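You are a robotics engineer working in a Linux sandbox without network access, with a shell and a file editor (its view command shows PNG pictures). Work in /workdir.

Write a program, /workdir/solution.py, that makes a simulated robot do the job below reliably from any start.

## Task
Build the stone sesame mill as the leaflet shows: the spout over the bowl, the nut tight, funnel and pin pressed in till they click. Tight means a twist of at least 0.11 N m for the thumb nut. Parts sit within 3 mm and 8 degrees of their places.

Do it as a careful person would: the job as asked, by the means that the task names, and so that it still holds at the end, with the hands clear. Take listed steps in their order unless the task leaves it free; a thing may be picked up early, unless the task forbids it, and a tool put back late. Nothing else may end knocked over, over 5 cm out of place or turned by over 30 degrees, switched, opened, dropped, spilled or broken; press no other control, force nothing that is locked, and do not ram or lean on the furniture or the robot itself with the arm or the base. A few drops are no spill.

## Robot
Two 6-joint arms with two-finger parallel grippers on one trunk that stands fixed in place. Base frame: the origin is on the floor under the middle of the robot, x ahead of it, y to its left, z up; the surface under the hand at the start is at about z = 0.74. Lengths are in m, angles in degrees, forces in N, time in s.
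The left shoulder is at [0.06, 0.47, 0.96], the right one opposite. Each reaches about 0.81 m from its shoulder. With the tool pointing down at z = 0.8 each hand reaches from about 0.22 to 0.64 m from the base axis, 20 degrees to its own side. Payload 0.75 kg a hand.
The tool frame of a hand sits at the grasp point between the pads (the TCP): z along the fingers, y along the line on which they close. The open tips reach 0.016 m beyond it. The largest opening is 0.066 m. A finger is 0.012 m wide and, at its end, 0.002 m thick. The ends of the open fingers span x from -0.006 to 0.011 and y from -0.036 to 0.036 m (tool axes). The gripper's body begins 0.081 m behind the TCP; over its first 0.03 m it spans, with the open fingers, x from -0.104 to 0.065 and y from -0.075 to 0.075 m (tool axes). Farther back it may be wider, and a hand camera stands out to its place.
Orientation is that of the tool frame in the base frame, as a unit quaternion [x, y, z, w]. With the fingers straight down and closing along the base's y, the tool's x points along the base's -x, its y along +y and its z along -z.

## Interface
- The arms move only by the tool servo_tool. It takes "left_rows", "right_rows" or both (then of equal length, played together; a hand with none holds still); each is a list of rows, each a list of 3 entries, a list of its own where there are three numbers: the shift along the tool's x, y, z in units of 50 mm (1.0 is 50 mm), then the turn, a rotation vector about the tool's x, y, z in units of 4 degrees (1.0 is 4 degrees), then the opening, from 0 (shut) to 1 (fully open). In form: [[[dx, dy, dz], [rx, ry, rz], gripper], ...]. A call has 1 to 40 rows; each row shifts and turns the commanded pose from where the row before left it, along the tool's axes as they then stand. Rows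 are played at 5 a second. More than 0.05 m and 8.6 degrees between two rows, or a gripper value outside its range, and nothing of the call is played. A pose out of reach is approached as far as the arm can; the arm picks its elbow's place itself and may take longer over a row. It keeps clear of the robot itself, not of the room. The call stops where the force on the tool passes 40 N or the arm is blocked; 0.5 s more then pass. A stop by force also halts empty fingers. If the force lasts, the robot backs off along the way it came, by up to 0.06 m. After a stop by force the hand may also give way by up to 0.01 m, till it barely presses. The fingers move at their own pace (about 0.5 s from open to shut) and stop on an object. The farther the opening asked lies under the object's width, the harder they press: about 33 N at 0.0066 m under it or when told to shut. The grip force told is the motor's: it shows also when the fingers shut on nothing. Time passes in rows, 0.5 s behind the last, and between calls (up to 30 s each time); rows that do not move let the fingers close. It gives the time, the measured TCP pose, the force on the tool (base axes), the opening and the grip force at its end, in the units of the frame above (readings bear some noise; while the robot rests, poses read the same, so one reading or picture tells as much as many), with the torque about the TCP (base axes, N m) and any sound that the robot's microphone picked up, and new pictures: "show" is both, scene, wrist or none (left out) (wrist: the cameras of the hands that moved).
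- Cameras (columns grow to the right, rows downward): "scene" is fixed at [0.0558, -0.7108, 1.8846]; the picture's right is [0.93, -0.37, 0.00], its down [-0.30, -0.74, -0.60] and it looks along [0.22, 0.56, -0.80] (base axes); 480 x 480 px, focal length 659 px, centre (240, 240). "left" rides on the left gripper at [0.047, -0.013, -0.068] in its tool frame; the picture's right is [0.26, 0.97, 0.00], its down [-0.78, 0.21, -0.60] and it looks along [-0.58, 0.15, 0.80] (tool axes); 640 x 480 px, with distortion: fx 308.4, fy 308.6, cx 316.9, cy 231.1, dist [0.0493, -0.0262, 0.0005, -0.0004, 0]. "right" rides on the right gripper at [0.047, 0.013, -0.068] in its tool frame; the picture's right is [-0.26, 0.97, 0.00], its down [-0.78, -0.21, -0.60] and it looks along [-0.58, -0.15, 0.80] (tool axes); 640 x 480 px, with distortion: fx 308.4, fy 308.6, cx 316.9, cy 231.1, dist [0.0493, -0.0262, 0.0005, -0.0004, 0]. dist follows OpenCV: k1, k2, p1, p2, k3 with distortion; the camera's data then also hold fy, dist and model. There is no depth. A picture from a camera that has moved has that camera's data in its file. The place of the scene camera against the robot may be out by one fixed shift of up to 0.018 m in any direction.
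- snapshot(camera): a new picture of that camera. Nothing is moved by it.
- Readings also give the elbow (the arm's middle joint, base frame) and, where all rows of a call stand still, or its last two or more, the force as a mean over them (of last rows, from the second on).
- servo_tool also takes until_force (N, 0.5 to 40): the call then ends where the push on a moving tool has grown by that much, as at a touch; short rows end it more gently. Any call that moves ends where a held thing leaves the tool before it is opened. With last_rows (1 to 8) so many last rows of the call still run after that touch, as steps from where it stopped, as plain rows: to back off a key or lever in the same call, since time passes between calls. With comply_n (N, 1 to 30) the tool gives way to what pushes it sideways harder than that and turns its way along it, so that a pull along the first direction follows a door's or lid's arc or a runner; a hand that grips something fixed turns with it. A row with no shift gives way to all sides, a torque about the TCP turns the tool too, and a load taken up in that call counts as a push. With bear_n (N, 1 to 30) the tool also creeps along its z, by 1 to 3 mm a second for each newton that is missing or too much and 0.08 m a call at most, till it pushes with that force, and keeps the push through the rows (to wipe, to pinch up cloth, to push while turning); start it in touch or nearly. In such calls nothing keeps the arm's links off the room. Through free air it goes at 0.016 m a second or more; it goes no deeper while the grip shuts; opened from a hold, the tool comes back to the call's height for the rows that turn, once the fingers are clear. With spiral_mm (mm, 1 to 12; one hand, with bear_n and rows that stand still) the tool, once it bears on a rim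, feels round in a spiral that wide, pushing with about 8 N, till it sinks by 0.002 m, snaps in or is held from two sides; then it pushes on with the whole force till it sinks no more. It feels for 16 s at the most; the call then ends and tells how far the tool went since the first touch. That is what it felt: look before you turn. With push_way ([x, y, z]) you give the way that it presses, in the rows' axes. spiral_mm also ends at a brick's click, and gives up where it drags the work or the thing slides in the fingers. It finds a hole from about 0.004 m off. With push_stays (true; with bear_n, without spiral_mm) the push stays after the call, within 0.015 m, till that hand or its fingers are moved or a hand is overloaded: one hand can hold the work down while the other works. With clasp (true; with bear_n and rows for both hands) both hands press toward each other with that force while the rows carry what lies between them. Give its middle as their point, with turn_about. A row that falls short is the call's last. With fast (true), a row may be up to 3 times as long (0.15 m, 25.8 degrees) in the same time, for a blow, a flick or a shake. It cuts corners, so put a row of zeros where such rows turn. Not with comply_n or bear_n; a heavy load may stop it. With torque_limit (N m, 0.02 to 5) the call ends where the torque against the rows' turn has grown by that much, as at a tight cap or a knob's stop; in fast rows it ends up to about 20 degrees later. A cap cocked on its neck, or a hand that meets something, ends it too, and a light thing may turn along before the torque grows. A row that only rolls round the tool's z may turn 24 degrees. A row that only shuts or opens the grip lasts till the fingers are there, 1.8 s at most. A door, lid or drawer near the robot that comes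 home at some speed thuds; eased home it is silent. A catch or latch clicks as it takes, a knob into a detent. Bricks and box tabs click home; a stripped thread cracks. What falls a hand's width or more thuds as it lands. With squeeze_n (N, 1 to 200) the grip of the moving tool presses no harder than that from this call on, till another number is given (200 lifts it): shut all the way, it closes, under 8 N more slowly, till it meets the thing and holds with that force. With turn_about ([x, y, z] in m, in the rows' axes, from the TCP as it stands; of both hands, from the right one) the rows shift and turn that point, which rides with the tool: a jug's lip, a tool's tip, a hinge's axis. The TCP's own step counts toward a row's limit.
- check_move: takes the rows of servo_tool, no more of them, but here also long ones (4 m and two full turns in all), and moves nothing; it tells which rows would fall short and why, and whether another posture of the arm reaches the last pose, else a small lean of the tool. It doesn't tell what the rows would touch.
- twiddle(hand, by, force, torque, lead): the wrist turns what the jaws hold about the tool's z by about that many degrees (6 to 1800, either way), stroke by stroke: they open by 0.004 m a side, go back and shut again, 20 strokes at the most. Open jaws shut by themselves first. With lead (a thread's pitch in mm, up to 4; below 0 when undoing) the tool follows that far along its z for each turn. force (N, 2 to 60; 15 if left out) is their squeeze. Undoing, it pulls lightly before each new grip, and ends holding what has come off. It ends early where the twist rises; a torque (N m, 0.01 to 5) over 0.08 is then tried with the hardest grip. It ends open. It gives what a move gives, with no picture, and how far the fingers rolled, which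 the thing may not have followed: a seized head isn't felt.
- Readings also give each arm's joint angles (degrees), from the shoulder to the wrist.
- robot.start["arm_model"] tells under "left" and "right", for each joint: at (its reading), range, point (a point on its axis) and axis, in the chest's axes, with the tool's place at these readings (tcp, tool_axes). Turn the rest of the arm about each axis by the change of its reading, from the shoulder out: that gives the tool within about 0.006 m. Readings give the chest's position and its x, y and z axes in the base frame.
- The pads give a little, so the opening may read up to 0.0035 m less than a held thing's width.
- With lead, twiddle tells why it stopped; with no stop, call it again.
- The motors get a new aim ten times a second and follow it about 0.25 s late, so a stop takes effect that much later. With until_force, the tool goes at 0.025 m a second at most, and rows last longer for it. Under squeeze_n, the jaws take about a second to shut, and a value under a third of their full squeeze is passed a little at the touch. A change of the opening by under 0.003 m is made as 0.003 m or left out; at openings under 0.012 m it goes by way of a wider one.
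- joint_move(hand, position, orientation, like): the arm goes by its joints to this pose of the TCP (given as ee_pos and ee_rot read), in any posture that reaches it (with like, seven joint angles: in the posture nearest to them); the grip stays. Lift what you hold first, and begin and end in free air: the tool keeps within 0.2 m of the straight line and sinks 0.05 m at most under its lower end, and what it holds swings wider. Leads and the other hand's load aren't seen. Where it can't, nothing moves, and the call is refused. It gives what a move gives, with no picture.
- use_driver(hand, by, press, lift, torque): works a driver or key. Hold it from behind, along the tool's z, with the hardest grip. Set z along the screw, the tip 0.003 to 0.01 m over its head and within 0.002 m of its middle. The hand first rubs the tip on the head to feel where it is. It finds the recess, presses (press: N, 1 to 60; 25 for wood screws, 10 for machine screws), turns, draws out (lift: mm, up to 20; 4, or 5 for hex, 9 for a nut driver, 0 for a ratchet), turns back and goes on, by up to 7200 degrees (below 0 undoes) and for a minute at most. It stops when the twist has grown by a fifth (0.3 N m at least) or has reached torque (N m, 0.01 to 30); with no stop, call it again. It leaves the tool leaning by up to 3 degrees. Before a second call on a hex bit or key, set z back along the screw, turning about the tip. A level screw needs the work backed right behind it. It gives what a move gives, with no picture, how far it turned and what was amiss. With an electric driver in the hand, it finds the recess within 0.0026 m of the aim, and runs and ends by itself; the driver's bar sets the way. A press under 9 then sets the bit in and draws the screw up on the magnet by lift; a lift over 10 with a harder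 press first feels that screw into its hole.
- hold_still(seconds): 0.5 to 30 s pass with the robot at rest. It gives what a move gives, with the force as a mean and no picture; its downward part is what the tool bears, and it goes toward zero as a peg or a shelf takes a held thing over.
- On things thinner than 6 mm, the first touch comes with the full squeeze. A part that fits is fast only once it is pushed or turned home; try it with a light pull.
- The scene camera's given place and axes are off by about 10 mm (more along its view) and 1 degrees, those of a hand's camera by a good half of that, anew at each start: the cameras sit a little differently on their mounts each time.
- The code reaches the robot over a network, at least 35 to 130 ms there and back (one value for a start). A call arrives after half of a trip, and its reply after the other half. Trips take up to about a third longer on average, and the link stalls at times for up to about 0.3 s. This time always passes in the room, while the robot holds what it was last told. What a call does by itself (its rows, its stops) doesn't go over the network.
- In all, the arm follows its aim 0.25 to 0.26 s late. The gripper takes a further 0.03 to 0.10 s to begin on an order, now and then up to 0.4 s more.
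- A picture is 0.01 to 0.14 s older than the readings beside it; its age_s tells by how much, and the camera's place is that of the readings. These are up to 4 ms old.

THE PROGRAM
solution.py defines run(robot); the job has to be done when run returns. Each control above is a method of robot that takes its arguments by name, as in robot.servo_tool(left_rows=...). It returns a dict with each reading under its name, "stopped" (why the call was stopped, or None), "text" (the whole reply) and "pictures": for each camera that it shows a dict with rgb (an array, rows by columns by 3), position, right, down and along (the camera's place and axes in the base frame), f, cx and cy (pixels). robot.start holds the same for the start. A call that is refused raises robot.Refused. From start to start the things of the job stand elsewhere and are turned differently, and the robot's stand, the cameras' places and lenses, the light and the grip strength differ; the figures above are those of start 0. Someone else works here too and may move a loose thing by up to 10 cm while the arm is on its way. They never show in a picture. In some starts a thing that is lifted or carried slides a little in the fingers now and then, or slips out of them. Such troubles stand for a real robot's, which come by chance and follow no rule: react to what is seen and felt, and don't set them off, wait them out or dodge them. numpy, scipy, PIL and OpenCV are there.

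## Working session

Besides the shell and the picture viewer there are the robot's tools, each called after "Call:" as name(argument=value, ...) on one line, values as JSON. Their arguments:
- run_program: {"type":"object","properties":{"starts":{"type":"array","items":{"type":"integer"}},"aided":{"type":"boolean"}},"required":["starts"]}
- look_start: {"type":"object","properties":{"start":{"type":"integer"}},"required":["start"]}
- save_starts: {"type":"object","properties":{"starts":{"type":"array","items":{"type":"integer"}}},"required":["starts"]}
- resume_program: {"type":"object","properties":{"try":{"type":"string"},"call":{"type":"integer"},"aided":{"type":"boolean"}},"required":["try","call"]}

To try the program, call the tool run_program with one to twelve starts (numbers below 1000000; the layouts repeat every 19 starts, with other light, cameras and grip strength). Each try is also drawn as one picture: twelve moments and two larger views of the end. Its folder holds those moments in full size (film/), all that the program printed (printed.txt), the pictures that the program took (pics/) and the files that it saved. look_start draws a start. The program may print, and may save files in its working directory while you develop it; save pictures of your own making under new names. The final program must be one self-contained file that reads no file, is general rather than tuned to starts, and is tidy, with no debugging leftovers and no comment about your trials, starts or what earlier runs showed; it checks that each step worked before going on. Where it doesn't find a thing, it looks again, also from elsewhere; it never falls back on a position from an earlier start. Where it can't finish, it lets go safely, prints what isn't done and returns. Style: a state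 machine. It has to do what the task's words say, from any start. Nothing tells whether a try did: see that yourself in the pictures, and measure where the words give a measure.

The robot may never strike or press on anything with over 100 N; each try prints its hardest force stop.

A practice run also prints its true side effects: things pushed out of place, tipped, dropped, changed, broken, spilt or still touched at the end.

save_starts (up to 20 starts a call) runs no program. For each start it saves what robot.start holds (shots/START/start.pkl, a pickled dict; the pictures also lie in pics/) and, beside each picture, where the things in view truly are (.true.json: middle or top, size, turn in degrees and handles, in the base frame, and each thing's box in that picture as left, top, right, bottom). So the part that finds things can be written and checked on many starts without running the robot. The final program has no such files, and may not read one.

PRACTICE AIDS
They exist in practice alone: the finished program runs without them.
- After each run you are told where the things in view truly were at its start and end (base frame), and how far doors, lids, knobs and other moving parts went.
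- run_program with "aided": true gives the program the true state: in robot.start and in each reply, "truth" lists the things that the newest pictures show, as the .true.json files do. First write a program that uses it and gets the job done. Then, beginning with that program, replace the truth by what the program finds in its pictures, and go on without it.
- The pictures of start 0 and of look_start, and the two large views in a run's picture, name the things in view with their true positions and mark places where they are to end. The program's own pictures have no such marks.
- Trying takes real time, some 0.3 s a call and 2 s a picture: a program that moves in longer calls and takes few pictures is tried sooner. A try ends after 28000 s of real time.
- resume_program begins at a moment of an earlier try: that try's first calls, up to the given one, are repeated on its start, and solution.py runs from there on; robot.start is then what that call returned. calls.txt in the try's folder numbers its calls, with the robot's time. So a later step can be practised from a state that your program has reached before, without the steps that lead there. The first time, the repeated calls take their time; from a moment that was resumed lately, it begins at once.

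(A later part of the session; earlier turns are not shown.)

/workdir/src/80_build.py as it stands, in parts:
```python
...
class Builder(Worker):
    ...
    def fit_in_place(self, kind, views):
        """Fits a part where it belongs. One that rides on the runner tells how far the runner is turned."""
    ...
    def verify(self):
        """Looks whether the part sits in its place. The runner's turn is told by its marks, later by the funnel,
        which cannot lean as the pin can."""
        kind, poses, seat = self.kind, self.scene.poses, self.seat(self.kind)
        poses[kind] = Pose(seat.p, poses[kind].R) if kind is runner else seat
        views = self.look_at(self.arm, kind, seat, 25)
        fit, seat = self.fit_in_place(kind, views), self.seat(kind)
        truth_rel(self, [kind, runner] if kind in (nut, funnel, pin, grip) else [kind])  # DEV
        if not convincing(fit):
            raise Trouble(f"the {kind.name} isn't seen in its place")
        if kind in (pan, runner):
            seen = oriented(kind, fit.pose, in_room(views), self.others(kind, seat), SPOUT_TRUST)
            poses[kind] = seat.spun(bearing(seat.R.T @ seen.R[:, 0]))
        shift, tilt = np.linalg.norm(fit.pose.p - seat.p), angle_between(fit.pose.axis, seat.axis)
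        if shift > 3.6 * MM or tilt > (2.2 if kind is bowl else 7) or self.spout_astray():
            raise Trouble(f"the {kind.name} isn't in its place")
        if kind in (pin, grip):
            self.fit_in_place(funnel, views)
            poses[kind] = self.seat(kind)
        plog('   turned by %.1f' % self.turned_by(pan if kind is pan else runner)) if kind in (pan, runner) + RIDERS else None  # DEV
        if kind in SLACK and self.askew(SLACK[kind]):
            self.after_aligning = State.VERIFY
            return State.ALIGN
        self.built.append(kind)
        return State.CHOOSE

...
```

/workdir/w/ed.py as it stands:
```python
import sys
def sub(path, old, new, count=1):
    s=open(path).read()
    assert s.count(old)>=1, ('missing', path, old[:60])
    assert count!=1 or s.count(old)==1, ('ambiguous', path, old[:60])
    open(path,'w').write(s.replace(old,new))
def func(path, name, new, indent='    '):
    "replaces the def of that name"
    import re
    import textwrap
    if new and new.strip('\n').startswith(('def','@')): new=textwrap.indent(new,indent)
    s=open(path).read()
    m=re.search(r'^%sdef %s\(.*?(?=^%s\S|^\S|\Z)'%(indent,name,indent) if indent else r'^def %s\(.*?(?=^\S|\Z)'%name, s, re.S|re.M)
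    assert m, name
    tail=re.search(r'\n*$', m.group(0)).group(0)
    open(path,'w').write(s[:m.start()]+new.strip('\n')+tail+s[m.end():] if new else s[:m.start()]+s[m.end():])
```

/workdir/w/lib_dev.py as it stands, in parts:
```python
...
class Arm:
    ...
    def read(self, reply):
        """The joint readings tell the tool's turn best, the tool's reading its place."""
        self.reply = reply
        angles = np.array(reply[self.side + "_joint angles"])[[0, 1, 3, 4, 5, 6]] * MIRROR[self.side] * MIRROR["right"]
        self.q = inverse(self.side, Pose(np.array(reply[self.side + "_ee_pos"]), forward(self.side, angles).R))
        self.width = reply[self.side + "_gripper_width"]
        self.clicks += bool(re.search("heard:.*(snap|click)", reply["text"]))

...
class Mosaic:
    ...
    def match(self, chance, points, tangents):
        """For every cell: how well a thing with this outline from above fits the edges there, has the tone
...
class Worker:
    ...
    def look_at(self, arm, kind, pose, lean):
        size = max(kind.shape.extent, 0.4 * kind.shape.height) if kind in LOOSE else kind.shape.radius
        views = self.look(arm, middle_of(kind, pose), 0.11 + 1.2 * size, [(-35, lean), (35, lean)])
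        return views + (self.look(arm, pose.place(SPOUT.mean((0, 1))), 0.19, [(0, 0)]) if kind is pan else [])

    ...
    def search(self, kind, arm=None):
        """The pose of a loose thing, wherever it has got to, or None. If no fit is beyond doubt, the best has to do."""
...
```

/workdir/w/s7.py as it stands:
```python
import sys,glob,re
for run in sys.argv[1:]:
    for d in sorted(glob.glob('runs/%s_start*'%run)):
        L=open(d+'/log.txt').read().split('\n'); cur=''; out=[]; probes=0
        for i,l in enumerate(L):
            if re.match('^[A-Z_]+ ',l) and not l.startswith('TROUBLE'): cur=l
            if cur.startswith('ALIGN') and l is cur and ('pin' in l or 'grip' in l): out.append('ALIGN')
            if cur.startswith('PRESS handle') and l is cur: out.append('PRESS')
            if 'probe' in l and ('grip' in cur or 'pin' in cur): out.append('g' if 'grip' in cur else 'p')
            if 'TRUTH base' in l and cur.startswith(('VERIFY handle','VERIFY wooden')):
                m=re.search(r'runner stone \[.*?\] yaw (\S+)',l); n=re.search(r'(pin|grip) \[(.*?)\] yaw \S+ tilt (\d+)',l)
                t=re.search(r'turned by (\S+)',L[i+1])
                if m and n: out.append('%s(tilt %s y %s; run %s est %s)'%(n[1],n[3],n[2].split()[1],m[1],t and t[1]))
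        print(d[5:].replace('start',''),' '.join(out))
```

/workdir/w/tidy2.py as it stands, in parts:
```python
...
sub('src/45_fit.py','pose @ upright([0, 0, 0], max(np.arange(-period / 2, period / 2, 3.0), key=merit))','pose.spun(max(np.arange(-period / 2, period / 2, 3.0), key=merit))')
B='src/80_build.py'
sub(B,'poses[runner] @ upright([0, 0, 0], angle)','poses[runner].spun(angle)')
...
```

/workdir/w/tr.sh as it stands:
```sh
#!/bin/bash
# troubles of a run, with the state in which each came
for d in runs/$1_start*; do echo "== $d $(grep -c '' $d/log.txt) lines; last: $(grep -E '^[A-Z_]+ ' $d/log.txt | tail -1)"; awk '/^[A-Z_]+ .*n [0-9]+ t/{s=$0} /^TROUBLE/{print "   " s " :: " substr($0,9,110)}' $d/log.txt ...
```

Call:
run_program(starts=[128,129,130,131,132,133,134,135,136,137,138,139], aided=true)

```text
start 128: the program ran to its end; ended at 1303 s after 681 calls; force stops 0; side effects: none; picture: runs/045_start128/film.png
truly, at the start (base frame, m): mill base middle [0.441, 0.077, 0.826], turned -168.0 degrees; sesame bowl middle [0.326, -0.329, 0.765], turned -43.0 degrees; catch pan middle [0.386, 0.355, 0.756], turned -89.0 degrees; furrowed millstone middle [0.57, 0.417, 0.766], turned -80.0 degrees; runner stone middle [0.515, 0.284, 0.769], turned -89.0 degrees; brass collar middle [0.29, -0.14, 0.75], turned 51.0 degrees; wooden grip middle [0.487, -0.292, 0.771], turned 35.0 degrees; thumb nut middle [0.431, -0.13, 0.756], turned -155.0 degrees; copper funnel middle [0.468, -0.408, 0.752], turned -46.0 degrees; handle pin middle [0.463, -0.191, 0.756], turned 53.0 degrees; mill fittings board middle [0.437, -0.222, 0.751], turned -88.0 degrees; millstone board middle [0.438, 0.345, 0.744], turned -89.0 degrees
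truly, at the end (base frame, m): mill base middle [0.366, 0.07, 0.826], turned -167.0 degrees; sesame bowl middle [0.292, 0.053, 0.779], turned 87.0 degrees; catch pan middle [0.386, 0.075, 0.814], turned -168.0 degrees; furrowed millstone middle [0.4, 0.078, 0.838], turned -169.0 degrees; runner stone middle [0.4, 0.078, 0.865], turned -168.0 degrees; brass collar middle [0.4, 0.078, 0.892], turned -73.0 degrees; wooden grip middle [0.365, 0.072, 0.899], turned 5.0 degrees; thumb nut middle [0.4, 0.078, 0.907], turned -91.0 degrees; copper funnel middle [0.435, 0.086, 0.882], turned -1.0 degrees; handle pin middle [0.365, 0.072, 0.888], turned -109.0 degrees; millstone board middle [0.438, 0.345, 0.744], turned -89.0 degrees; mill fittings board middle [0.437, -0.222, 0.751], turned -88.0 degrees; blue tea bowl middle [0.423, -0.638, 0.763], turned -90.0 degrees
Trouble in step SURVEY (table): the base isn't where it was
The mill is built. The thumb nut bore 0.19 N m; funnel and pin clicked.

start 129: the program ran to its end; ended at 1292 s after 666 calls; force stops 0; side effects: none; picture: runs/045_start129/film.png
truly, at the start (base frame, m): mill base middle [0.496, -0.047, 0.826], turned -89.0 degrees; sesame bowl middle [0.407, -0.534, 0.757], turned -129.0 degrees; catch pan middle [0.359, 0.211, 0.756], turned 102.0 degrees; furrowed millstone middle [0.45, 0.43, 0.764], turned 127.0 degrees; runner stone middle [0.536, 0.283, 0.769], turned -87.0 degrees; brass collar middle [0.326, -0.314, 0.754], turned 50.0 degrees; wooden grip middle [0.424, -0.395, 0.771], turned -164.0 degrees; thumb nut middle [0.561, -0.197, 0.756], turned -101.0 degrees; copper funnel middle [0.573, -0.369, 0.76], turned -87.0 degrees; handle pin middle [0.473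, -0.357, 0.756], turned -152.0 degrees; millstone board middle [0.434, 0.278, 0.744], turned -85.0 degrees; mill fittings board middle [0.455, -0.315, 0.751], turned -90.0 degrees
truly, at the end (base frame, m): mill base middle [0.496, -0.047, 0.826], turned -89.0 degrees; sesame bowl middle [0.497, -0.121, 0.779], turned -139.0 degrees; catch pan middle [0.495, -0.026, 0.814], turned -90.0 degrees; furrowed millstone middle [0.495, -0.011, 0.838], turned 92.0 degrees; runner stone middle [0.495, -0.012, 0.865], turned -87.0 degrees; brass collar middle [0.495, -0.011, 0.892], turned 177.0 degrees; wooden grip middle [0.497, -0.047, 0.899], turned -174.0 degrees; thumb nut middle [0.495, -0.012, 0.907], turned -114.0 degrees; copper funnel middle [0.493, 0.024, 0.882], turned -167.0 degrees; handle pin middle [0.497, -0.048, 0.888], turned -146.0 degrees; millstone board middle [0.434, 0.278, 0.744], turned -85.0 degrees; mill fittings board middle [0.455, -0.315, 0.751], turned -90.0 degrees
The mill is built. The thumb nut bore 0.17 N m; funnel and pin clicked.

start 130: the program ran to its end; ended at 1309 s after 692 calls; force stops 0; side effects: none; picture: runs/045_start130/film.png
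truly, at the start (base frame, m): mill base middle [0.456, 0.057, 0.826], turned -91.0 degrees; sesame bowl middle [0.385, -0.414, 0.757], turned -145.0 degrees; catch pan middle [0.399, 0.395, 0.756], turned -94.0 degrees; furrowed millstone middle [0.571, 0.496, 0.766], turned -54.0 degrees; runner stone middle [0.54, 0.299, 0.769], turned -14.0 degrees; brass collar middle [0.56, -0.348, 0.751], turned 174.0 degrees; wooden grip middle [0.485, -0.297, 0.771], turned -90.0 degrees; thumb nut middle [0.612, -0.04, 0.748], turned -116.0 degrees; copper funnel middle [0.625, 0.031, 0.752], turned -107.0 degrees; handle pin middle [0.42, -0.27, 0.756], turned 117.0 degrees; mill fittings board middle [0.455, -0.215, 0.751], turned -90.0 degrees; millstone board middle [0.45, 0.38, 0.744], turned -94.0 degrees
truly, at the end (base frame, m): mill base middle [0.456, 0.057, 0.826], turned -91.0 degrees; sesame bowl middle [0.455, -0.018, 0.779], turned 178.0 degrees; catch pan middle [0.457, 0.078, 0.814], turned -91.0 degrees; furrowed millstone middle [0.457, 0.092, 0.838], turned -91.0 degrees; runner stone middle [0.457, 0.093, 0.865], turned -90.0 degrees; brass collar middle [0.457, 0.093, 0.892], turned -46.0 degrees; wooden grip middle [0.457, 0.057, 0.899], turned -121.0 degrees; thumb nut middle [0.457, 0.092, 0.907], turned -125.0 degrees; copper funnel middle [0.457, 0.129, 0.882], turned -38.0 degrees; handle pin middle [0.457, 0.057, 0.888], turned 164.0 degrees; millstone board middle [0.45, 0.38, 0.744], turned -94.0 degrees; blue tea bowl middle [0.423, -0.638, 0.763], turned -90.0 degrees; mill fittings board middle [0.455, -0.215, 0.751], turned -90.0 degrees
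Trouble in step CARRY (runner stone): the left arm was stopped: stopped in row 9 (left hand): the held thing left the tool; the commanded pose is now the measured one
The mill is built. The thumb nut bore 0.17 N m; funnel and pin clicked.

start 131: the program ran to its end; ended at 1292 s after 662 calls; force stops 0; side effects: none; picture: runs/045_start131/film.png
truly, at the start (base frame, m): mill base middle [0.449, 0.056, 0.826], turned 169.0 degrees; sesame bowl middle [0.571, -0.169, 0.765], turned -138.0 degrees; catch pan middle [0.352, 0.382, 0.756], turned -92.0 degrees; furrowed millstone middle [0.59, 0.438, 0.765], turned 102.0 degrees; runner stone middle [0.547, 0.306, 0.769], turned 87.0 degrees; brass collar middle [0.56, -0.346, 0.752], turned 69.0 degrees; wooden grip middle [0.466, -0.308, 0.771], turned 126.0 degrees; thumb nut middle [0.325, -0.38, 0.748], turned 171.0 degrees; copper funnel middle [0.5, -0.401, 0.752], turned -158.0 degrees; handle pin middle [0.457, -0.21, 0.756], turned -78.0 degrees; mill fittings board middle [0.455, -0.215, 0.751], turned -90.0 degrees; millstone board middle [0.446, 0.384, 0.744], turned -89.0 degrees
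truly, at the end (base frame, m): mill base middle [0.449, 0.056, 0.826], turned 169.0 degrees; sesame bowl middle [0.376, 0.07, 0.779], turned -85.0 degrees; catch pan middle [0.47, 0.052, 0.814], turned 169.0 degrees; furrowed millstone middle [0.483, 0.049, 0.838], turned 83.0 degrees; runner stone middle [0.483, 0.05, 0.865], turned 171.0 degrees; brass collar middle [0.484, 0.05, 0.892], turned 165.0 degrees; wooden grip middle [0.448, 0.056, 0.899], turned 99.0 degrees; thumb nut middle [0.483, 0.049, 0.907], turned -66.0 degrees; copper funnel middle [0.519, 0.044, 0.882], turned 98.0 degrees; handle pin middle [0.448, 0.055, 0.888], turned 156.0 degrees; millstone board middle [0.446, 0.384, 0.744], turned -89.0 degrees; mill fittings board middle [0.455, -0.215, 0.751], turned -90.0 degrees
The mill is built. The thumb nut bore 0.22 N m; funnel and pin clicked.

start 132: the program ran to its end; ended at 1304 s after 708 calls; force stops 0; side effects: none; picture: runs/045_start132/film.png
truly, at the start (base frame, m): mill base middle [0.506, -0.049, 0.826], turned -85.0 degrees; sesame bowl middle [0.358, -0.041, 0.757], turned 140.0 degrees; catch pan middle [0.393, 0.271, 0.756], turned -86.0 degrees; furrowed millstone middle [0.584, 0.382, 0.765], turned -88.0 degrees; runner stone middle [0.556, 0.208, 0.769], turned -1.0 degrees; brass collar middle [0.349, -0.517, 0.746], turned 124.0 degrees; wooden grip middle [0.485, -0.397, 0.771], turned -90.0 degrees; thumb nut middle [0.505, -0.223, 0.756], turned -157.0 degrees; copper funnel middle [0.529, -0.476, 0.752], turned -87.0 degrees; handle pin middle [0.491, -0.354, 0.756], turned -169.0 degrees; mill fittings board middle [0.455, -0.315, 0.751], turned -90.0 degrees; millstone board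 middle [0.446, 0.263, 0.744], turned -86.0 degrees
truly, at the end (base frame, m): mill base middle [0.506, -0.049, 0.826], turned -85.0 degrees; sesame bowl middle [0.513, -0.125, 0.779], turned -166.0 degrees; catch pan middle [0.504, -0.028, 0.814], turned -85.0 degrees; furrowed millstone middle [0.503, -0.014, 0.838], turned -88.0 degrees; runner stone middle [0.503, -0.014, 0.865], turned -85.0 degrees; brass collar middle [0.503, -0.014, 0.892], turned -97.0 degrees; wooden grip middle [0.507, -0.05, 0.899], turned -89.0 degrees; thumb nut middle [0.503, -0.014, 0.907], turned -150.0 degrees; copper funnel middle [0.5, 0.022, 0.882], turned -159.0 degrees; handle pin middle [0.507, -0.05, 0.888], turned -80.0 degrees; mill fittings board middle [0.454, -0.316, 0.751], turned -90.0 degrees; millstone board middle [0.446, 0.263, 0.744], turned -86.0 degrees
The mill is built. The thumb nut bore 0.20 N m; funnel and pin clicked.

start 133: the program ran to its end; ended at 1372 s after 727 calls; force stops 0; side effects: none; picture: runs/045_start133/film.png
truly, at the start (base frame, m): mill base middle [0.434, 0.054, 0.826], turned 173.0 degrees; sesame bowl middle [0.37, -0.089, 0.765], turned 14.0 degrees; catch pan middle [0.354, 0.315, 0.756], turned -83.0 degrees; furrowed millstone middle [0.513, 0.457, 0.765], turned -128.0 degrees; runner stone middle [0.54, 0.243, 0.769], turned 79.0 degrees; brass collar middle [0.296, -0.296, 0.754], turned 95.0 degrees; wooden grip middle [0.439, -0.284, 0.771], turned -93.0 degrees; thumb nut middle [0.466, -0.376, 0.748], turned 66.0 degrees; copper funnel middle [0.613, -0.073, 0.752], turned -142.0 degrees; handle pin middle [0.461, -0.153, 0.756], turned 61.0 degrees; mill fittings board middle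 [0.414, -0.2, 0.751], turned -93.0 degrees; millstone board middle [0.436, 0.315, 0.744], turned -89.0 degrees; sesame mill leaflet middle [0.75, 0.043, 0.873], turned -91.0 degrees
truly, at the end (base frame, m): mill base middle [0.434, 0.054, 0.826], turned 173.0 degrees; sesame bowl middle [0.359, 0.063, 0.779], turned 105.0 degrees; catch pan middle [0.455, 0.052, 0.814], turned 173.0 degrees; furrowed millstone middle [0.469, 0.05, 0.838], turned -94.0 degrees; runner stone middle [0.469, 0.05, 0.865], turned 175.0 degrees; brass collar middle [0.468, 0.05, 0.892], turned 45.0 degrees; wooden grip middle [0.433, 0.053, 0.899], turned -135.0 degrees; thumb nut middle [0.469, 0.05, 0.907], turned -143.0 degrees; copper funnel middle [0.505, 0.047, 0.882], turned 131.0 degrees; handle pin middle [0.433, 0.053, 0.888], turned 113.0 degrees; millstone board middle [0.436, 0.315, 0.744], turned -89.0 degrees; mill fittings board middle [0.412, -0.2, 0.751], turned -93.0 degrees; blue tea bowl middle [0.423, -0.638, 0.763], turned -90.0 degrees
Trouble in step PICK (handle pin): the fingers missed the handle pin
The mill is built. The thumb nut bore 0.15 N m; funnel and pin clicked.

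start 134: the program ran to its end; ended at 1261 s after 689 calls; force stops 0; side effects: none; picture: runs/045_start134/film.png
truly, at the start (base frame, m): mill base middle [0.512, -0.094, 0.826], turned -96.0 degrees; sesame bowl middle [0.583, -0.271, 0.765], turned 120.0 degrees; catch pan middle [0.413, 0.204, 0.756], turned 107.0 degrees; furrowed millstone middle [0.616, 0.358, 0.765], turned -82.0 degrees; runner stone middle [0.566, 0.157, 0.769], turned -86.0 degrees; brass collar middle [0.521, -0.591, 0.746], turned -111.0 degrees; wooden grip middle [0.489, -0.429, 0.771], turned 10.0 degrees; thumb nut middle [0.399, -0.543, 0.748], turned 174.0 degrees; copper funnel middle [0.499, -0.277, 0.76], turned 89.0 degrees; handle pin middle [0.535, -0.377, 0.776], turned -90.0 degrees; mill fittings board middle [0.505, -0.365, 0.751], turned -90.0 degrees; millstone board middle [0.486, 0.214, 0.744], turned -86.0 degrees
truly, at the end (base frame, m): mill base middle [0.512, -0.094, 0.826], turned -96.0 degrees; sesame bowl middle [0.504, -0.168, 0.779], turned 13.0 degrees; catch pan middle [0.514, -0.073, 0.814], turned -96.0 degrees; furrowed millstone middle [0.516, -0.059, 0.838], turned -99.0 degrees; runner stone middle [0.516, -0.059, 0.865], turned -97.0 degrees; brass collar middle [0.516, -0.059, 0.892], turned 19.0 degrees; wooden grip middle [0.512, -0.095, 0.899], turned 8.0 degrees; thumb nut middle [0.516, -0.059, 0.907], turned 147.0 degrees; copper funnel middle [0.52, -0.023, 0.882], turned 177.0 degrees; handle pin middle [0.512, -0.095, 0.888], turned -136.0 degrees; mill fittings board middle [0.503, -0.365, 0.751], turned -90.0 degrees; millstone board middle [0.486, 0.214, 0.744], turned -86.0 degrees
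The mill is built. The thumb nut bore 0.19 N m; funnel and pin clicked.

start 135: the program ran to its end; ended at 1238 s after 677 calls; force stops 0; side effects: none; picture: runs/045_start135/film.png
truly, at the start (base frame, m): mill base middle [0.523, 0.019, 0.826], turned -94.0 degrees; sesame bowl middle [0.388, 0.13, 0.757], turned -83.0 degrees; catch pan middle [0.439, 0.331, 0.756], turned -91.0 degrees; furrowed millstone middle [0.609, 0.409, 0.766], turned -156.0 degrees; runner stone middle [0.566, 0.256, 0.769], turned -91.0 degrees; brass collar middle [0.365, -0.326, 0.754], turned -173.0 degrees; wooden grip middle [0.465, -0.35, 0.771], turned -155.0 degrees; thumb nut middle [0.348, 0.015, 0.748], turned -62.0 degrees; copper funnel middle [0.577, -0.159, 0.76], turned 136.0 degrees; handle pin middle [0.477, -0.297, 0.756], turned -136.0 degrees; millstone board middle [0.491, 0.319, 0.744], turned -91.0 degrees; mill fittings board middle [0.496, -0.274, 0.751], turned -89.0 degrees
truly, at the end (base frame, m): mill base middle [0.523, 0.019, 0.826], turned -94.0 degrees; sesame bowl middle [0.518, -0.055, 0.779], turned -128.0 degrees; catch pan middle [0.524, 0.04, 0.814], turned -94.0 degrees; furrowed millstone middle [0.525, 0.054, 0.838], turned 175.0 degrees; runner stone middle [0.524, 0.054, 0.865], turned -94.0 degrees; brass collar middle [0.525, 0.054, 0.892], turned -91.0 degrees; wooden grip middle [0.521, 0.017, 0.899], turned -169.0 degrees; thumb nut middle [0.525, 0.054, 0.907], turned -13.0 degrees; copper funnel middle [0.527, 0.09, 0.882], turned 20.0 degrees; handle pin middle [0.521, 0.017, 0.888], turned -175.0 degrees; millstone board middle [0.491, 0.319, 0.744], turned -91.0 degrees; mill fittings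 board middle [0.496, -0.274, 0.751], turned -89.0 degrees
The mill is built. The thumb nut bore 0.19 N m; funnel and pin clicked.

start 136: the program ran to its end; ended at 1244 s after 670 calls; force stops 0; side effects: none; picture: runs/045_start136/film.png
truly, at the start (base frame, m): mill base middle [0.42, 0.008, 0.826], turned -89.0 degrees; sesame bowl middle [0.26, 0.041, 0.757], turned -34.0 degrees; catch pan middle [0.325, 0.344, 0.756], turned -91.0 degrees; furrowed millstone middle [0.533, 0.381, 0.764], turned -166.0 degrees; runner stone middle [0.491, 0.231, 0.769], turned 93.0 degrees; brass collar middle [0.484, -0.178, 0.754], turned 14.0 degrees; wooden grip middle [0.454, -0.367, 0.771], turned 6.0 degrees; thumb nut middle [0.272, -0.042, 0.748], turned 12.0 degrees; copper funnel middle [0.27, -0.095, 0.752], turned 47.0 degrees; handle pin middle [0.379, -0.287, 0.756], turned -44.0 degrees; millstone board middle [0.376, 0.332, 0.744], turned -91.0 degrees; mill fittings board middle [0.405, -0.265, 0.751], turned -90.0 degrees
truly, at the end (base frame, m): mill base middle [0.42, 0.008, 0.826], turned -89.0 degrees; sesame bowl middle [0.423, -0.068, 0.779], turned 156.0 degrees; catch pan middle [0.42, 0.029, 0.814], turned -88.0 degrees; furrowed millstone middle [0.42, 0.043, 0.838], turned 178.0 degrees; runner stone middle [0.42, 0.043, 0.865], turned -87.0 degrees; brass collar middle [0.42, 0.043, 0.892], turned 101.0 degrees; wooden grip middle [0.422, 0.007, 0.899], turned -9.0 degrees; thumb nut middle [0.42, 0.043, 0.907], turned 47.0 degrees; copper funnel middle [0.418, 0.079, 0.882], turned -173.0 degrees; handle pin middle [0.422, 0.007, 0.888], turned -123.0 degrees; millstone board middle [0.376, 0.332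, 0.744], turned -91.0 degrees; mill fittings board middle [0.405, -0.265, 0.751], turned -90.0 degrees
The mill is built. The thumb nut bore 0.23 N m; funnel and pin clicked.

start 137: the program ran to its end; ended at 1331 s after 702 calls; force stops 0; side effects: none; picture: runs/045_start137/film.png
truly, at the start (base frame, m): mill base middle [0.454, 0.062, 0.826], turned -99.0 degrees; sesame bowl middle [0.372, -0.397, 0.757], turned -169.0 degrees; catch pan middle [0.385, 0.338, 0.756], turned -8.0 degrees; furrowed millstone middle [0.629, 0.502, 0.764], turned 23.0 degrees; runner stone middle [0.549, 0.313, 0.769], turned -92.0 degrees; brass collar middle [0.324, 0.107, 0.746], turned 102.0 degrees; wooden grip middle [0.432, -0.309, 0.771], turned -22.0 degrees; thumb nut middle [0.336, -0.139, 0.756], turned -48.0 degrees; copper funnel middle [0.361, -0.225, 0.76], turned -111.0 degrees; handle pin middle [0.411, -0.15, 0.756], turned -119.0 degrees; mill fittings board middle [0.449, -0.208, 0.751], turned -92.0 degrees; millstone board middle [0.476, 0.377, 0.744], turned -92.0 degrees
truly, at the end (base frame, m): mill base middle [0.548, 0.096, 0.826], turned -98.0 degrees; sesame bowl middle [0.538, 0.022, 0.779], turned -89.0 degrees; catch pan middle [0.551, 0.116, 0.814], turned -98.0 degrees; furrowed millstone middle [0.553, 0.13, 0.838], turned -9.0 degrees; runner stone middle [0.553, 0.131, 0.865], turned -97.0 degrees; brass collar middle [0.552, 0.131, 0.892], turned -118.0 degrees; wooden grip middle [0.549, 0.095, 0.899], turned -47.0 degrees; thumb nut middle [0.553, 0.13, 0.907], turned -69.0 degrees; copper funnel middle [0.557, 0.166, 0.882], turned 7.0 degrees; handle pin middle [0.548, 0.095, 0.888], turned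 -107.0 degrees; millstone board middle [0.476, 0.377, 0.744], turned -92.0 degrees; blue tea bowl middle [0.423, -0.638, 0.763], turned -90.0 degrees; mill fittings board middle [0.449, -0.208, 0.751], turned -92.0 degrees
Trouble in step SURVEY (table): the base isn't where it was
The mill is built. The thumb nut bore 0.25 N m; funnel and pin clicked.

start 138: the program ran to its end; ended at 1297 s after 675 calls; force stops 0; side effects: none; picture: runs/045_start138/film.png
truly, at the start (base frame, m): mill base middle [0.499, 0.062, 0.826], turned -113.0 degrees; sesame bowl middle [0.607, -0.211, 0.761], turned -47.0 degrees; catch pan middle [0.398, 0.376, 0.756], turned -77.0 degrees; furrowed millstone middle [0.535, 0.548, 0.764], turned -127.0 degrees; runner stone middle [0.54, 0.333, 0.769], turned -77.0 degrees; brass collar middle [0.315, -0.103, 0.752], turned 95.0 degrees; wooden grip middle [0.43, -0.311, 0.771], turned -170.0 degrees; thumb nut middle [0.425, -0.374, 0.748], turned 68.0 degrees; copper funnel middle [0.296, -0.018, 0.752], turned 118.0 degrees; handle pin middle [0.434, -0.162, 0.756], turned -130.0 degrees; mill fittings board middle [0.455, -0.215, 0.751], turned -90.0 degrees; millstone board middle [0.452, 0.377, 0.744], turned -77.0 degrees
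truly, at the end (base frame, m): mill base middle [0.499, 0.062, 0.826], turned -113.0 degrees; sesame bowl middle [0.47, -0.007, 0.779], turned -30.0 degrees; catch pan middle [0.508, 0.081, 0.814], turned -111.0 degrees; furrowed millstone middle [0.513, 0.094, 0.838], turned -114.0 degrees; runner stone middle [0.512, 0.095, 0.865], turned -117.0 degrees; brass collar middle [0.513, 0.094, 0.892], turned 157.0 degrees; wooden grip middle [0.497, 0.063, 0.899], turned -169.0 degrees; thumb nut middle [0.513, 0.094, 0.907], turned 42.0 degrees; copper funnel middle [0.529, 0.127, 0.882], turned -7.0 degrees; handle pin middle [0.496, 0.063, 0.888], turned 172.0 degrees; millstone board middle [0.452, 0.377, 0.744], turned -77.0 degrees; blue tea bowl middle [0.423, -0.638, 0.763], turned -90.0 degrees; mill fittings board middle [0.455, -0.215, 0.751], turned -90.0 degrees
The mill is built. The thumb nut bore 0.20 N m; funnel and pin clicked.

start 139: the program ran to its end; ended at 1415 s after 745 calls; force stops 0; side effects: none; picture: runs/045_start139/film.png
truly, at the start (base frame, m): mill base middle [0.505, -0.018, 0.826], turned -14.0 degrees; sesame bowl middle [0.504, -0.425, 0.757], turned -180.0 degrees; catch pan middle [0.43, 0.386, 0.756], turned 173.0 degrees; furrowed millstone middle [0.629, 0.439, 0.763], turned -84.0 degrees; runner stone middle [0.61, 0.264, 0.769], turned 88.0 degrees; brass collar middle [0.387, -0.439, 0.746], turned 104.0 degrees; wooden grip middle [0.472, -0.349, 0.771], turned 24.0 degrees; thumb nut middle [0.348, -0.305, 0.748], turned 76.0 degrees; copper funnel middle [0.612, -0.193, 0.76], turned 105.0 degrees; handle pin middle [0.465, -0.262, 0.756], turned 50.0 degrees; mill fittings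 board middle [0.505, -0.265, 0.751], turned -90.0 degrees; millstone board middle [0.513, 0.285, 0.744], turned -91.0 degrees
truly, at the end (base frame, m): mill base middle [0.505, -0.018, 0.826], turned -14.0 degrees; sesame bowl middle [0.578, -0.035, 0.779], turned -173.0 degrees; catch pan middle [0.484, -0.013, 0.814], turned -14.0 degrees; furrowed millstone middle [0.471, -0.009, 0.838], turned -106.0 degrees; runner stone middle [0.471, -0.01, 0.865], turned -12.0 degrees; brass collar middle [0.471, -0.009, 0.892], turned -144.0 degrees; wooden grip middle [0.506, -0.017, 0.899], turned -27.0 degrees; thumb nut middle [0.471, -0.009, 0.907], turned -59.0 degrees; copper funnel middle [0.436, -0.002, 0.882], turned 82.0 degrees; handle pin middle [0.506, -0.017, 0.888], turned -62.0 degrees; mill fittings board middle [0.505, -0.265, 0.751], turned -90.0 degrees; millstone board middle [0.513, 0.285, 0.744], turned -91.0 degrees
Trouble in step CARRY (runner stone): the left arm was stopped: stopped in row 9 (left hand): the held thing left the tool; the commanded pose is now the measured one
Trouble in step CARRY (brass collar): the right arm was stopped: stopped in row 9 (right hand): the held thing left the tool; the commanded pose is now the measured one
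The mill is built. The thumb nut bore 0.19 N m; funnel and pin clicked.
```

```bash
cd /workdir; cp -r src w/src_bak14; python w/s7.py 045 | cut -c1-250; bash w/tr.sh 045 6 | grep -v "^The mill\|^Trouble" | cut -c1-200; awk '/^[A-Z_]+ /{cur=$0} cur~/VERIFY wooden/' runs/045_start138/log.txt | cut -c1-160
```

```text
045_128 p pin(tilt 2 y -2.; run -1 est None) g g grip(tilt 2 y -2.; run -1 est None)
045_129 p pin(tilt 0 y 1.; run 2 est None) g grip(tilt 1 y 1.; run 2 est None)
045_130 p pin(tilt 1 y 1.; run 1 est None) g grip(tilt 1 y 1.; run 1 est None)
045_131 p pin(tilt 0 y 1.; run 2 est None) g grip(tilt 0 y 0.; run 2 est None)
045_132 p pin(tilt 1 y -0.; run 0 est None) g grip(tilt 1 y 1.; run 0 est None)
045_133 p pin(tilt 1 y 1.; run 2 est None) g grip(tilt 1 y 1.; run 2 est None)
045_134 p pin(tilt 1 y 0.; run -1 est None) g grip(tilt 1 y 0.; run -1 est None)
045_135 p pin(tilt 1 y -1.; run 1 est None) g grip(tilt 2 y -2.; run 0 est None)
045_136 p pin(tilt 1 y 1.; run 2 est None) g grip(tilt 1 y 2.; run 2 est None)
045_137 p pin(tilt 1 y 0.; run 1 est None) g grip(tilt 1 y 1.; run 1 est None)
045_138 p pin(tilt 0 y 0.; run 1 est None) g grip(tilt 1 y 0.; run 1 est None) ALIGN grip(tilt 1 y -2.; run -4 est None)
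045_139 p pin(tilt 0 y 1.; run 2 est None) g grip(tilt 0 y 1.; run 2 est None)
== runs/045_start128 428 lines; last: FINISH  n 679 t 1508
   SURVEY  n 0 t 0 :: the base isn't where it was
== runs/045_start129 439 lines; last: FINISH  n 664 t 1647
== runs/045_start130 469 lines; last: FINISH  n 690 t 1662
   CARRY runner stone n 218 t 533 :: the left arm was stopped: stopped in row 9 (left hand): the held thing left the tool; the commanded pose is no
== runs/045_start131 453 lines; last: FINISH  n 660 t 1554
== runs/045_start132 474 lines; last: FINISH  n 706 t 1600
== runs/045_start133 505 lines; last: FINISH  n 725 t 1659
   PICK handle pin n 600 t 1431 :: the fingers missed the handle pin
== runs/045_start134 466 lines; last: FINISH  n 687 t 1632
== runs/045_start135 462 lines; last: FINISH  n 675 t 1504
== runs/045_start136 448 lines; last: FINISH  n 668 t 1554
== runs/045_start137 450 lines; last: FINISH  n 700 t 1564
   SURVEY  n 0 t 0 :: the base isn't where it was
== runs/045_start138 458 lines; last: FINISH  n 673 t 1568
== runs/045_start139 496 lines; last: FINISH  n 743 t 1725
   CARRY runner stone n 209 t 535 :: the left arm was stopped: stopped in row 9 (left hand): the held thing left the tool; the commanded pose is no
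   CARRY brass collar n 319 t 739 :: the right arm was stopped: stopped in row 9 (right hand): the held thing left the tool; the commanded pose is 
VERIFY wooden grip n 651 t 1526
   refit wooden grip sup 0.57 n 124 moved [0.7 0.1 0.2] [-1.   0.2 -0. ]
   refit wooden grip sup 0.58 n 128 moved [ 4.4 -1.6  0.2] [-0.7  0.6 -0. ]
   refit wooden grip sup 0.60 n 128 moved [-3.6  1.6  0.2] [-1.   0.3  0. ]
   TRUTH base [0.499, 0.062, 0.826] -113.0 0 | runner stone [ -0.  -1. 125.] yaw 1 tilt 0 | wooden grip [ 35.   0. 159.] yaw -51 tilt 1
   refit runner stone sup 0.49 n 168 moved [ 0.  -0.2 -0.4] [0.1 0.  0. ]
   refit funnel sup 0.65 n 30 moved [ 0.1 -0.   0.9] [1.1 0.1 0. ]
   refit funnel sup 0.58 n 30 moved [-3.9  0.5  1.2] [ 1.3 -0.6 -0. ]
   refit funnel sup 0.70 n 34 moved [-0.9 -0.2  2.3] [-1.   1.6 -0. ]
   turned by 8.9
VERIFY wooden grip n 668 t 1560
   refit wooden grip sup 0.55 n 108 moved [-4.9  2.8  0.4] [-0.7  0.8  0. ]
   refit wooden grip sup 0.55 n 110 moved [-0.9  1.1  0.4] [-0.8  1.   0. ]
   refit wooden grip sup 0.21 n 101 moved [0.2 2.  0.7] [-2.9  1.7 -0. ]
   TRUTH base [0.499, 0.062, 0.826] -113.0 0 | runner stone [ -0.  -1. 125.] yaw -4 tilt 0 | wooden grip [ 35.  -2. 159.] yaw -56 tilt 1
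   refit runner stone sup 0.52 n 143 moved [-0.4  0.4 -0.4] [-0.  0. -0.]
   refit funnel sup 0.56 n 103 moved [-1.   0.3  1.6] [-0.4 -0.5  0.4]
   refit funnel sup 0.53 n 104 moved [-4.7  2.3  1.6] [-0.6 -0.5 -0.4]
   refit funnel sup 0.55 n 105 moved [ 2.6 -1.4  1.8] [-0.4 -0.1 -0.5]
   turned by -2.8
```

```bash
cd /workdir && python - <<'EOF'
import glob,re
for d in sorted(glob.glob('runs/045_start*')):
    L=open(d+'/log.txt').read().split('\n'); cur='';out=[]; tr=None; n=None
    for l in L:
        if re.match('^[A-Z_]+ ',l) and not l.startswith('TROUBLE'): cur=l
        if cur.startswith(('VERIFY funnel','VERIFY handle','VERIFY wooden')):
            m=re.search(r'runner stone \[.*?\] yaw (\S+)',l)
            if m: tr=m[1]
            m=re.search(r'refit funnel sup (\S+) n (\d+)',l)
            if m: n=m[2]
            m=re.search(r'turned by (\S+)',l)
            if m: out.append('%s true %s est %s n %s |'%(cur.split()[1][:3],tr,m[1],n))
    print(d[-3:],' '.join(out))
EOF
grep -n "class Fit" -A22 src/45_fit.py
```

```text
128 fun true -1 est 1.2 n 164 | han true -1 est -0.1 n 93 | woo true -1 est 0.1 n 98 |
129 fun true 2 est 1.2 n 174 | han true 2 est 1.6 n 62 | woo true 2 est 1.7 n 79 |
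130 fun true 1 est 0.5 n 171 | han true 1 est 0.6 n 40 | woo true 1 est 1.1 n 50 |
131 fun true 2 est 2.0 n 139 | han true 2 est 1.1 n 87 | woo true 2 est 0.7 n 106 |
132 fun true 0 est 0.9 n 172 | han true 0 est 0.8 n 80 | woo true 0 est 0.6 n 100 |
133 fun true 1 est 0.8 n 138 | han true 2 est 1.3 n 66 | woo true 2 est 0.6 n 90 |
134 fun true -1 est -1.0 n 179 | han true -1 est -0.9 n 54 | woo true -1 est -0.9 n 99 |
135 fun true 1 est 1.4 n 178 | han true 1 est 1.8 n 33 | woo true 0 est 0.7 n 57 |
136 fun true 2 est 1.7 n 172 | han true 2 est 1.7 n 46 | woo true 2 est 1.8 n 85 |
137 fun true 0 est -0.6 n 171 | han true 1 est 1.7 n 23 | woo true 1 est 0.5 n 26 |
138 fun true 1 est 1.2 n 176 | han true 1 est 0.7 n 0 | woo true 1 est 8.9 n 34 | woo true -4 est -2.8 n 105 |
139 fun true 1 est 1.4 n 170 | han true 2 est 1.9 n 137 | woo true 2 est 2.0 n 126 |
7:class Fit:
8-    pose: Pose
9-    support: float
10-    count: int
11-
12-    @property
13-    def evidence(self):
14-        """The support, marked down where few pieces of edge bear it."""
15-        return self.support * min(self.count / 33, 1)
16-
17-
18-def freedom(shift, lift, tilt, spin, axis=UP):
19-    """Columns of likely shifts (mm) and turns (degrees): across and along an axis, and about it."""
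20-    frame = swing(UP, axis)
21-    return block_diag(frame * np.array([shift, shift, lift]) * MM, frame * np.radians([tilt, tilt, spin]))
22-
23-
24-def nudged(pose, pivot, change):
25-    return pose.turned(turn(np.degrees(change[3:])), pivot).moved(change[:3])
26-
27-
28-def edge_strips(shape, pose, view, camera, reach, others=(), only_wires=False):
29-    """For each visible piece of edge: the contrast across it at offsets of up to `reach` pixels,
```

```bash
cd /workdir && awk '/^[A-Z_]+ /{cur=$0} cur~/handle pin/' runs/045_start133/log.txt | cut -c1-210 | head -60
```

```text
LOCATE handle pin n 595 t 1414
   inspect handle pin right sup 0.56 moved [-2.1  1.   1.1] tilt 96 yaw -121.0  hover 0.8 [ 0.4584 -0.1566  0.7555] [0.459, -0.152, 0.756] 131.0
PLAN handle pin n 600 t 1426
   move 4.1 right False lean 100 [-13.3   0.    6.7]
PICK handle pin n 600 t 1431
   refit base sup 0.50 n 80 moved [ 0.4 -1.5  0.2] [0. 0. 0.]
   refit handle pin sup 0.65 n 79 moved [ 0.1  0.2 -0.1] [ 0.  -0.  -0.3]
   refit handle pin sup 0.58 n 235 moved [ 0.  0. -0.] [ 0.  -0.  -0.2]
      down 14 lag [ 0.  -0.   0.8] dq [ 0.03 -0.07 -0.06 -0.1   0.17  0.59] F [-1.5, -0.8, 3.3] M [-0.08, 0.27, -0.04] w 21.5 n 605
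      down 0 lag [0.1 1.2 1.7] dq [ 0.07 -0.36  0.34  0.16 -0.54 -0.3 ] F [2.4, 1.8, 4.1] M [-0.25, 0.15, 0.05] w 21.5 n 606
      down 14 lag [-0.1  0.3  0.7] dq [ 0.03 -0.2   0.24  0.   -0.3  -0.31] F [1.0, 0.7, 4.7] M [-0.21, 0.11, 0.06] w 21.5 n 608
      down 0 lag [-2.1 -1.4 -1. ] dq [-0.    0.05  0.11  0.05  0.48  0.24] F [-3.8, -1.5, 4.3] M [-0.14, 0.25, -0.04] w 21.5 n 609
      down 14 lag [-1.  -0.5 -0.6] dq [0.02 0.02 0.09 0.   0.13 0.17] F [-4.6, -3.5, 3.9] M [-0.21, 0.15, 0.04] w 21.5 n 611
      down 0 lag [1.  1.1 0.4] dq [ 0.02  0.04 -0.16  0.04 -0.13 -0.33] F [0.0, 1.4, 3.9] M [-0.2, 0.13, 0.08] w 21.5 n 612
   refit handle pin sup 0.62 n 330 moved [-0.   0.1 -0.1] [ 0.1 -0.  -0.2]
      shut lag [1.5 1.4 0.2] dq [ 0.05 -0.05  0.08 -0.05 -0.69 -0.21] F [5.1, 3.6, 6.6] M [-0.09, 0.23, 0.01] w 16.2 n 614
TROUBLE the fingers missed the handle pin
RECOVER handle pin n 614 t 1452
CHOOSE handle pin n 616 t 1454
LOCATE handle pin n 616 t 1454
   inspect handle pin right sup 0.61 moved [ 0.5  0.8 -0.5] tilt 95 yaw -121.6  hover 0.2 [ 0.4589 -0.1558  0.7549] [0.459, -0.152, 0.756] 134.0
PLAN handle pin n 620 t 1462
   move 4.3 right False lean 100 [-13.1   2.3   6.7]
PICK handle pin n 620 t 1463
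   refit base sup 0.52 n 80 moved [ 0.2 -1.6  0.3] [ 0. -0.  0.]
   refit handle pin sup 0.58 n 61 moved [ 0.3  0.3 -0.1] [ 0.  -0.   0.1]
   refit handle pin sup 0.60 n 218 moved [0.  0.  0.1] [-0.  0.  0.]
      down 14 lag [-0.2  2.3  1.5] dq [ 0.22 -0.2   0.09 -0.11 -0.35  0.23] F [1.8, 2.3, 4.7] M [-0.13, 0.26, -0.11] w 20.9 n 625
      down 0 lag [-2.  -0.  -1.3] dq [ 0.1   0.16 -0.06  0.28  0.39 -0.33] F [-2.9, -4.1, 3.5] M [-0.1, 0.23, -0.09] w 20.9 n 626
      down 14 lag [0.7 0.6 1. ] dq [ 0.09 -0.02 -0.17 -0.31  0.12  0.6 ] F [1.5, 2.2, 4.3] M [-0.15, 0.24, -0.1] w 20.9 n 628
      down 0 lag [0.1 0.1 0.4] dq [-0.05 -0.04 -0.05  0.19  0.07 -0.58] F [0.9, -0.8, 4.5] M [-0.1, 0.19, -0.1] w 20.9 n 629
   refit handle pin sup 0.48 n 313 moved [ 0.  -0.   0.2] [-0.  0.  0.]
      shut lag [ 0.5 -0.2  0. ] dq [-0.08  0.03 -0.07  0.11  0.02 -0.44] F [-0.2, 0.1, 4.4] M [-0.07, 0.2, -0.1] w 10.1 n 631
   in hand sup 0.66/0.66 [ 8.7  0.  11.7] moved [-0.8 -0.1 -0.7] [0.  0.3 0.1] wide [-0.9 -0.1 -0.7] [0.  0.3 0.1] w 10.1 n 32 32
CARRY handle pin n 633 t 1480
      over lag [ 0.5 -2.2 -1.5] dq [-0.16 -0.01  0.34  0.07  0.    0.14] F [-5.4, -13.1, 2.6] M [-0.15, 0.14, -0.02] w 10.1 n 634
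   in hand sup 0.87/0.87 [ 8.7  0.  11.7] moved [-0.9 -0.3 -0.7] [-0.   0.2 -0.1] wide [-0.8 -0.2 -0.7] [-0.   0.2 -0. ] w 10.1 n 34 33
LOWER handle pin n 635 t 1486
      h 19.9 stuck 0 lag [0.3 1.2 1.5] dq [ 0.01 -0.27  0.23 -0.01 -0.51  0.14] F [1.1, 2.6, 4.0] M [-0.23, 0.15, -0.08] w 10.1 n 636
      h 1.1 stuck 0 lag [0.1 1.3 3.2] dq [ 0.03 -0.46  0.24 -0.   -0.34  0.24] F [0.5, 0.1, 6.6] M [-0.25, 0.12, -0.09] w 10.1 n 637
      h 0.7 stuck 1 lag [0.2 1.7 5.8] dq [ 0.06 -0.8   0.36 -0.09 -0.32  0.36] F [-1.9, -2.7, 10.6] M [-0.28, 0.18, -0.13] w 10.1 n 638
RELEASE handle pin n 638 t 1491
      eased lag [0.3 1.8 1.1] dq [ 0.06 -0.26  0.31 -0.12 -0.79  0.4 ] F [1.6, 1.9, 5.1] M [0.17, -0.04, -0.03] w 10.1 n 639
CHOOSE handle pin n 641 t 1494
LOCATE handle pin n 641 t 1494
   inspect handle pin left sup 0.55 moved [ 1.3  0.4 -1.1] tilt 96 yaw -179.0  hover -0.3 [0.2793 0.0244 0.7469] [0.277, 0.027, 0.748] -28.0
PLAN handle pin n 646 t 1506
   move 5.6 left True lean 90 [-14.5   0.   31. ]
AIM handle pin n 646 t 1507
   refit runner stone sup 0.57 n 209 moved [-0.1 -0.3 -0.2] [ 0.   0.1 -0.5]
   runner turned by 0.3
PICK handle pin n 650 t 1515
   refit base sup 0.40 n 49 moved [-0.4 -0.8 -0.1] [0.1 0.  0. ]
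   refit handle pin sup 0.47 n 62 moved [-0.2  0.2 -0.4] [0.  0.  1.6]
   refit handle pin sup 0.48 n 195 moved [ 0.   0.2 -0.1] [-0.  -0.  -0.2]
      down 14 lag [-1.7  0.7 -1.5] dq [-0.07  0.09  0.17 -0.18  0.02  0.32] F [-0.6, 0.9, 3.2] M [0.28, 0.03, -0.06] w 20.9 n 655
      down 0 lag [-0.7  0.5 -0.8] dq [-0.08  0.    0.16  0.12 -0.1   0.12] F [-1.2, 1.4, 4.5] M [0.2, 0.21, 0.03] w 20.9 n 656
   refit handle pin sup 0.44 n 270 moved [ 0.   0.2 -0.3] [ 0.  -0.1 -0.1]
      shut lag [-0.8  0.6 -1.3] dq [-0.09  0.1   0.09  0.12 -0.02  0.11] F [-2.2, 3.6, 5.3] M [0.05, -0.02, 0.01] w 8.7 n 658
   in hand sup 0.43/0.50 [-30.5   0.1  13.7] moved [-2.  -1.  -0.3] [-0.   0.3 -0.4] wide [-3.4  0.2 -1.1] [-0.8 -8.   0.2] w 8.7 n 20 19
```

```bash
cd /workdir && python - <<'EOF'
exec(open('w/ed.py').read())
p='src/80_build.py'
sub(p,"""            self.fit_in_place(funnel, views)
""","""            self.fit_in_place(funnel, self.look_at(self.arm, funnel, poses[funnel], 25))
""")
EOF
python - <<'EOF'
import glob,re,collections
seen=set()
for d in sorted(glob.glob('/workdir/runs/0[2-4]*_start*')):
    try: L=open(d+'/log.txt').read().split('\n')
    except: continue
    cur=''
    for i,l in enumerate(L):
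        if re.match('^[A-Z_]+ ',l) and not l.startswith('TROUBLE'): cur=l
        if l.startswith('TROUBLE') and ('left the tool' in l or 'left the fingers' in l):
            key=(d.split('start')[1],cur.split(' n ')[0])
            if key in seen: continue
            seen.add(key)
            m=re.search(r'row (\d+)',l)
            nxt=next((x for x in L[i:] if 'inspect' in x and 'sup' in x and float(re.search(r'sup (\S+)',x)[1])>0.33),'')
            t=re.findall(r'\[([^\]]*)\]',nxt)
            print(d[14:],cur.split(' n ')[0],'row',m and m[1],'->',t[-1] if t else None, re.search(r'tilt \S+',nxt)[0] if nxt else '')
EOF
```

```text
020_start9 PICK furrowed stone row 7 -> None 
027_start10 CARRY furrowed stone row 32 -> 0.555, 0.193, 0.758 tilt 0
027_start10 TIGHTEN thumb nut row 25 -> 0.439, 0.012, 0.907 tilt 0
027_start10 PICK thumb nut row 7 -> None 
027_start4 PICK thumb nut row 6 -> None 
027_start9 CARRY catch pan row 19 -> None 
028_start0 TIGHTEN thumb nut row 22 -> None 
028_start1 CARRY catch pan row 15 -> 0.431, 0.219, 0.756 tilt 1
028_start2 CARRY furrowed stone row 8 -> 0.615, 0.392, 0.766 tilt 0
028_start5 PICK catch pan row 7 -> 0.401, 0.376, 0.756 tilt 1
028_start6 LOWER handle pin row 15 -> 0.472, -0.349, 0.771 tilt 0
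029_start28 CARRY catch pan row 9 -> None 
030_start42 CARRY furrowed stone row 5 -> 0.638, 0.487, 0.763 tilt 7
030_start42 CARRY handle pin row 16 -> 0.47, -0.183, 0.756 tilt 96
030_start43 CARRY furrowed stone row 18 -> 0.611, 0.266, 0.775 tilt 158
031_start43 CARRY handle pin row 18 -> 0.542, -0.188, 0.756 tilt 99
033_start50 CARRY handle pin row 11 -> 0.473, 0.052, 0.89 tilt 95
033_start59 CARRY catch pan row 9 -> 0.476, 0.298, 0.772 tilt 14
033_start59 CARRY handle pin row 10 -> 0.465, -0.35, 0.771 tilt 1
034_start72 CARRY catch pan row 13 -> None 
035_start87 PICK funnel row 7 -> 0.573, -0.363, 0.76 tilt 72
036_start103 CARRY runner stone row 7 -> 0.522, 0.21, 0.769 tilt 0
036_start92 PICK handle pin row 6 -> 0.417, -0.261, 0.756 tilt 96
036_start93 PICK catch pan row 5 -> 0.352, 0.383, 0.756 tilt 1
036_start93 PICK furrowed stone row 6 -> 0.589, 0.437, 0.765 tilt 8
036_start93 PICK brass collar row 7 -> 0.562, -0.344, 0.752 tilt 38
037_start101 PICK furrowed stone row 4 -> 0.65, 0.469, 0.758 tilt 1
042_start104 PICK catch pan row 6 -> 0.349, 0.329, 0.756 tilt 1
042_start104 CARRY catch pan row 8 -> 0.384, 0.306, 0.77 tilt 11
042_start114 PICK handle pin row 7 -> 0.473, -0.164, 0.756 tilt 95
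042_start115 CARRY catch pan row 12 -> 0.47, -0.019, 0.763 tilt 15
045_start130 CARRY runner stone row 9 -> 0.547, 0.27, 0.769 tilt 0
045_start139 CARRY runner stone row 9 -> 0.6, 0.215, 0.769 tilt 0
045_start139 CARRY brass collar row 9 -> 0.409, -0.415, 0.746 tilt 0
```

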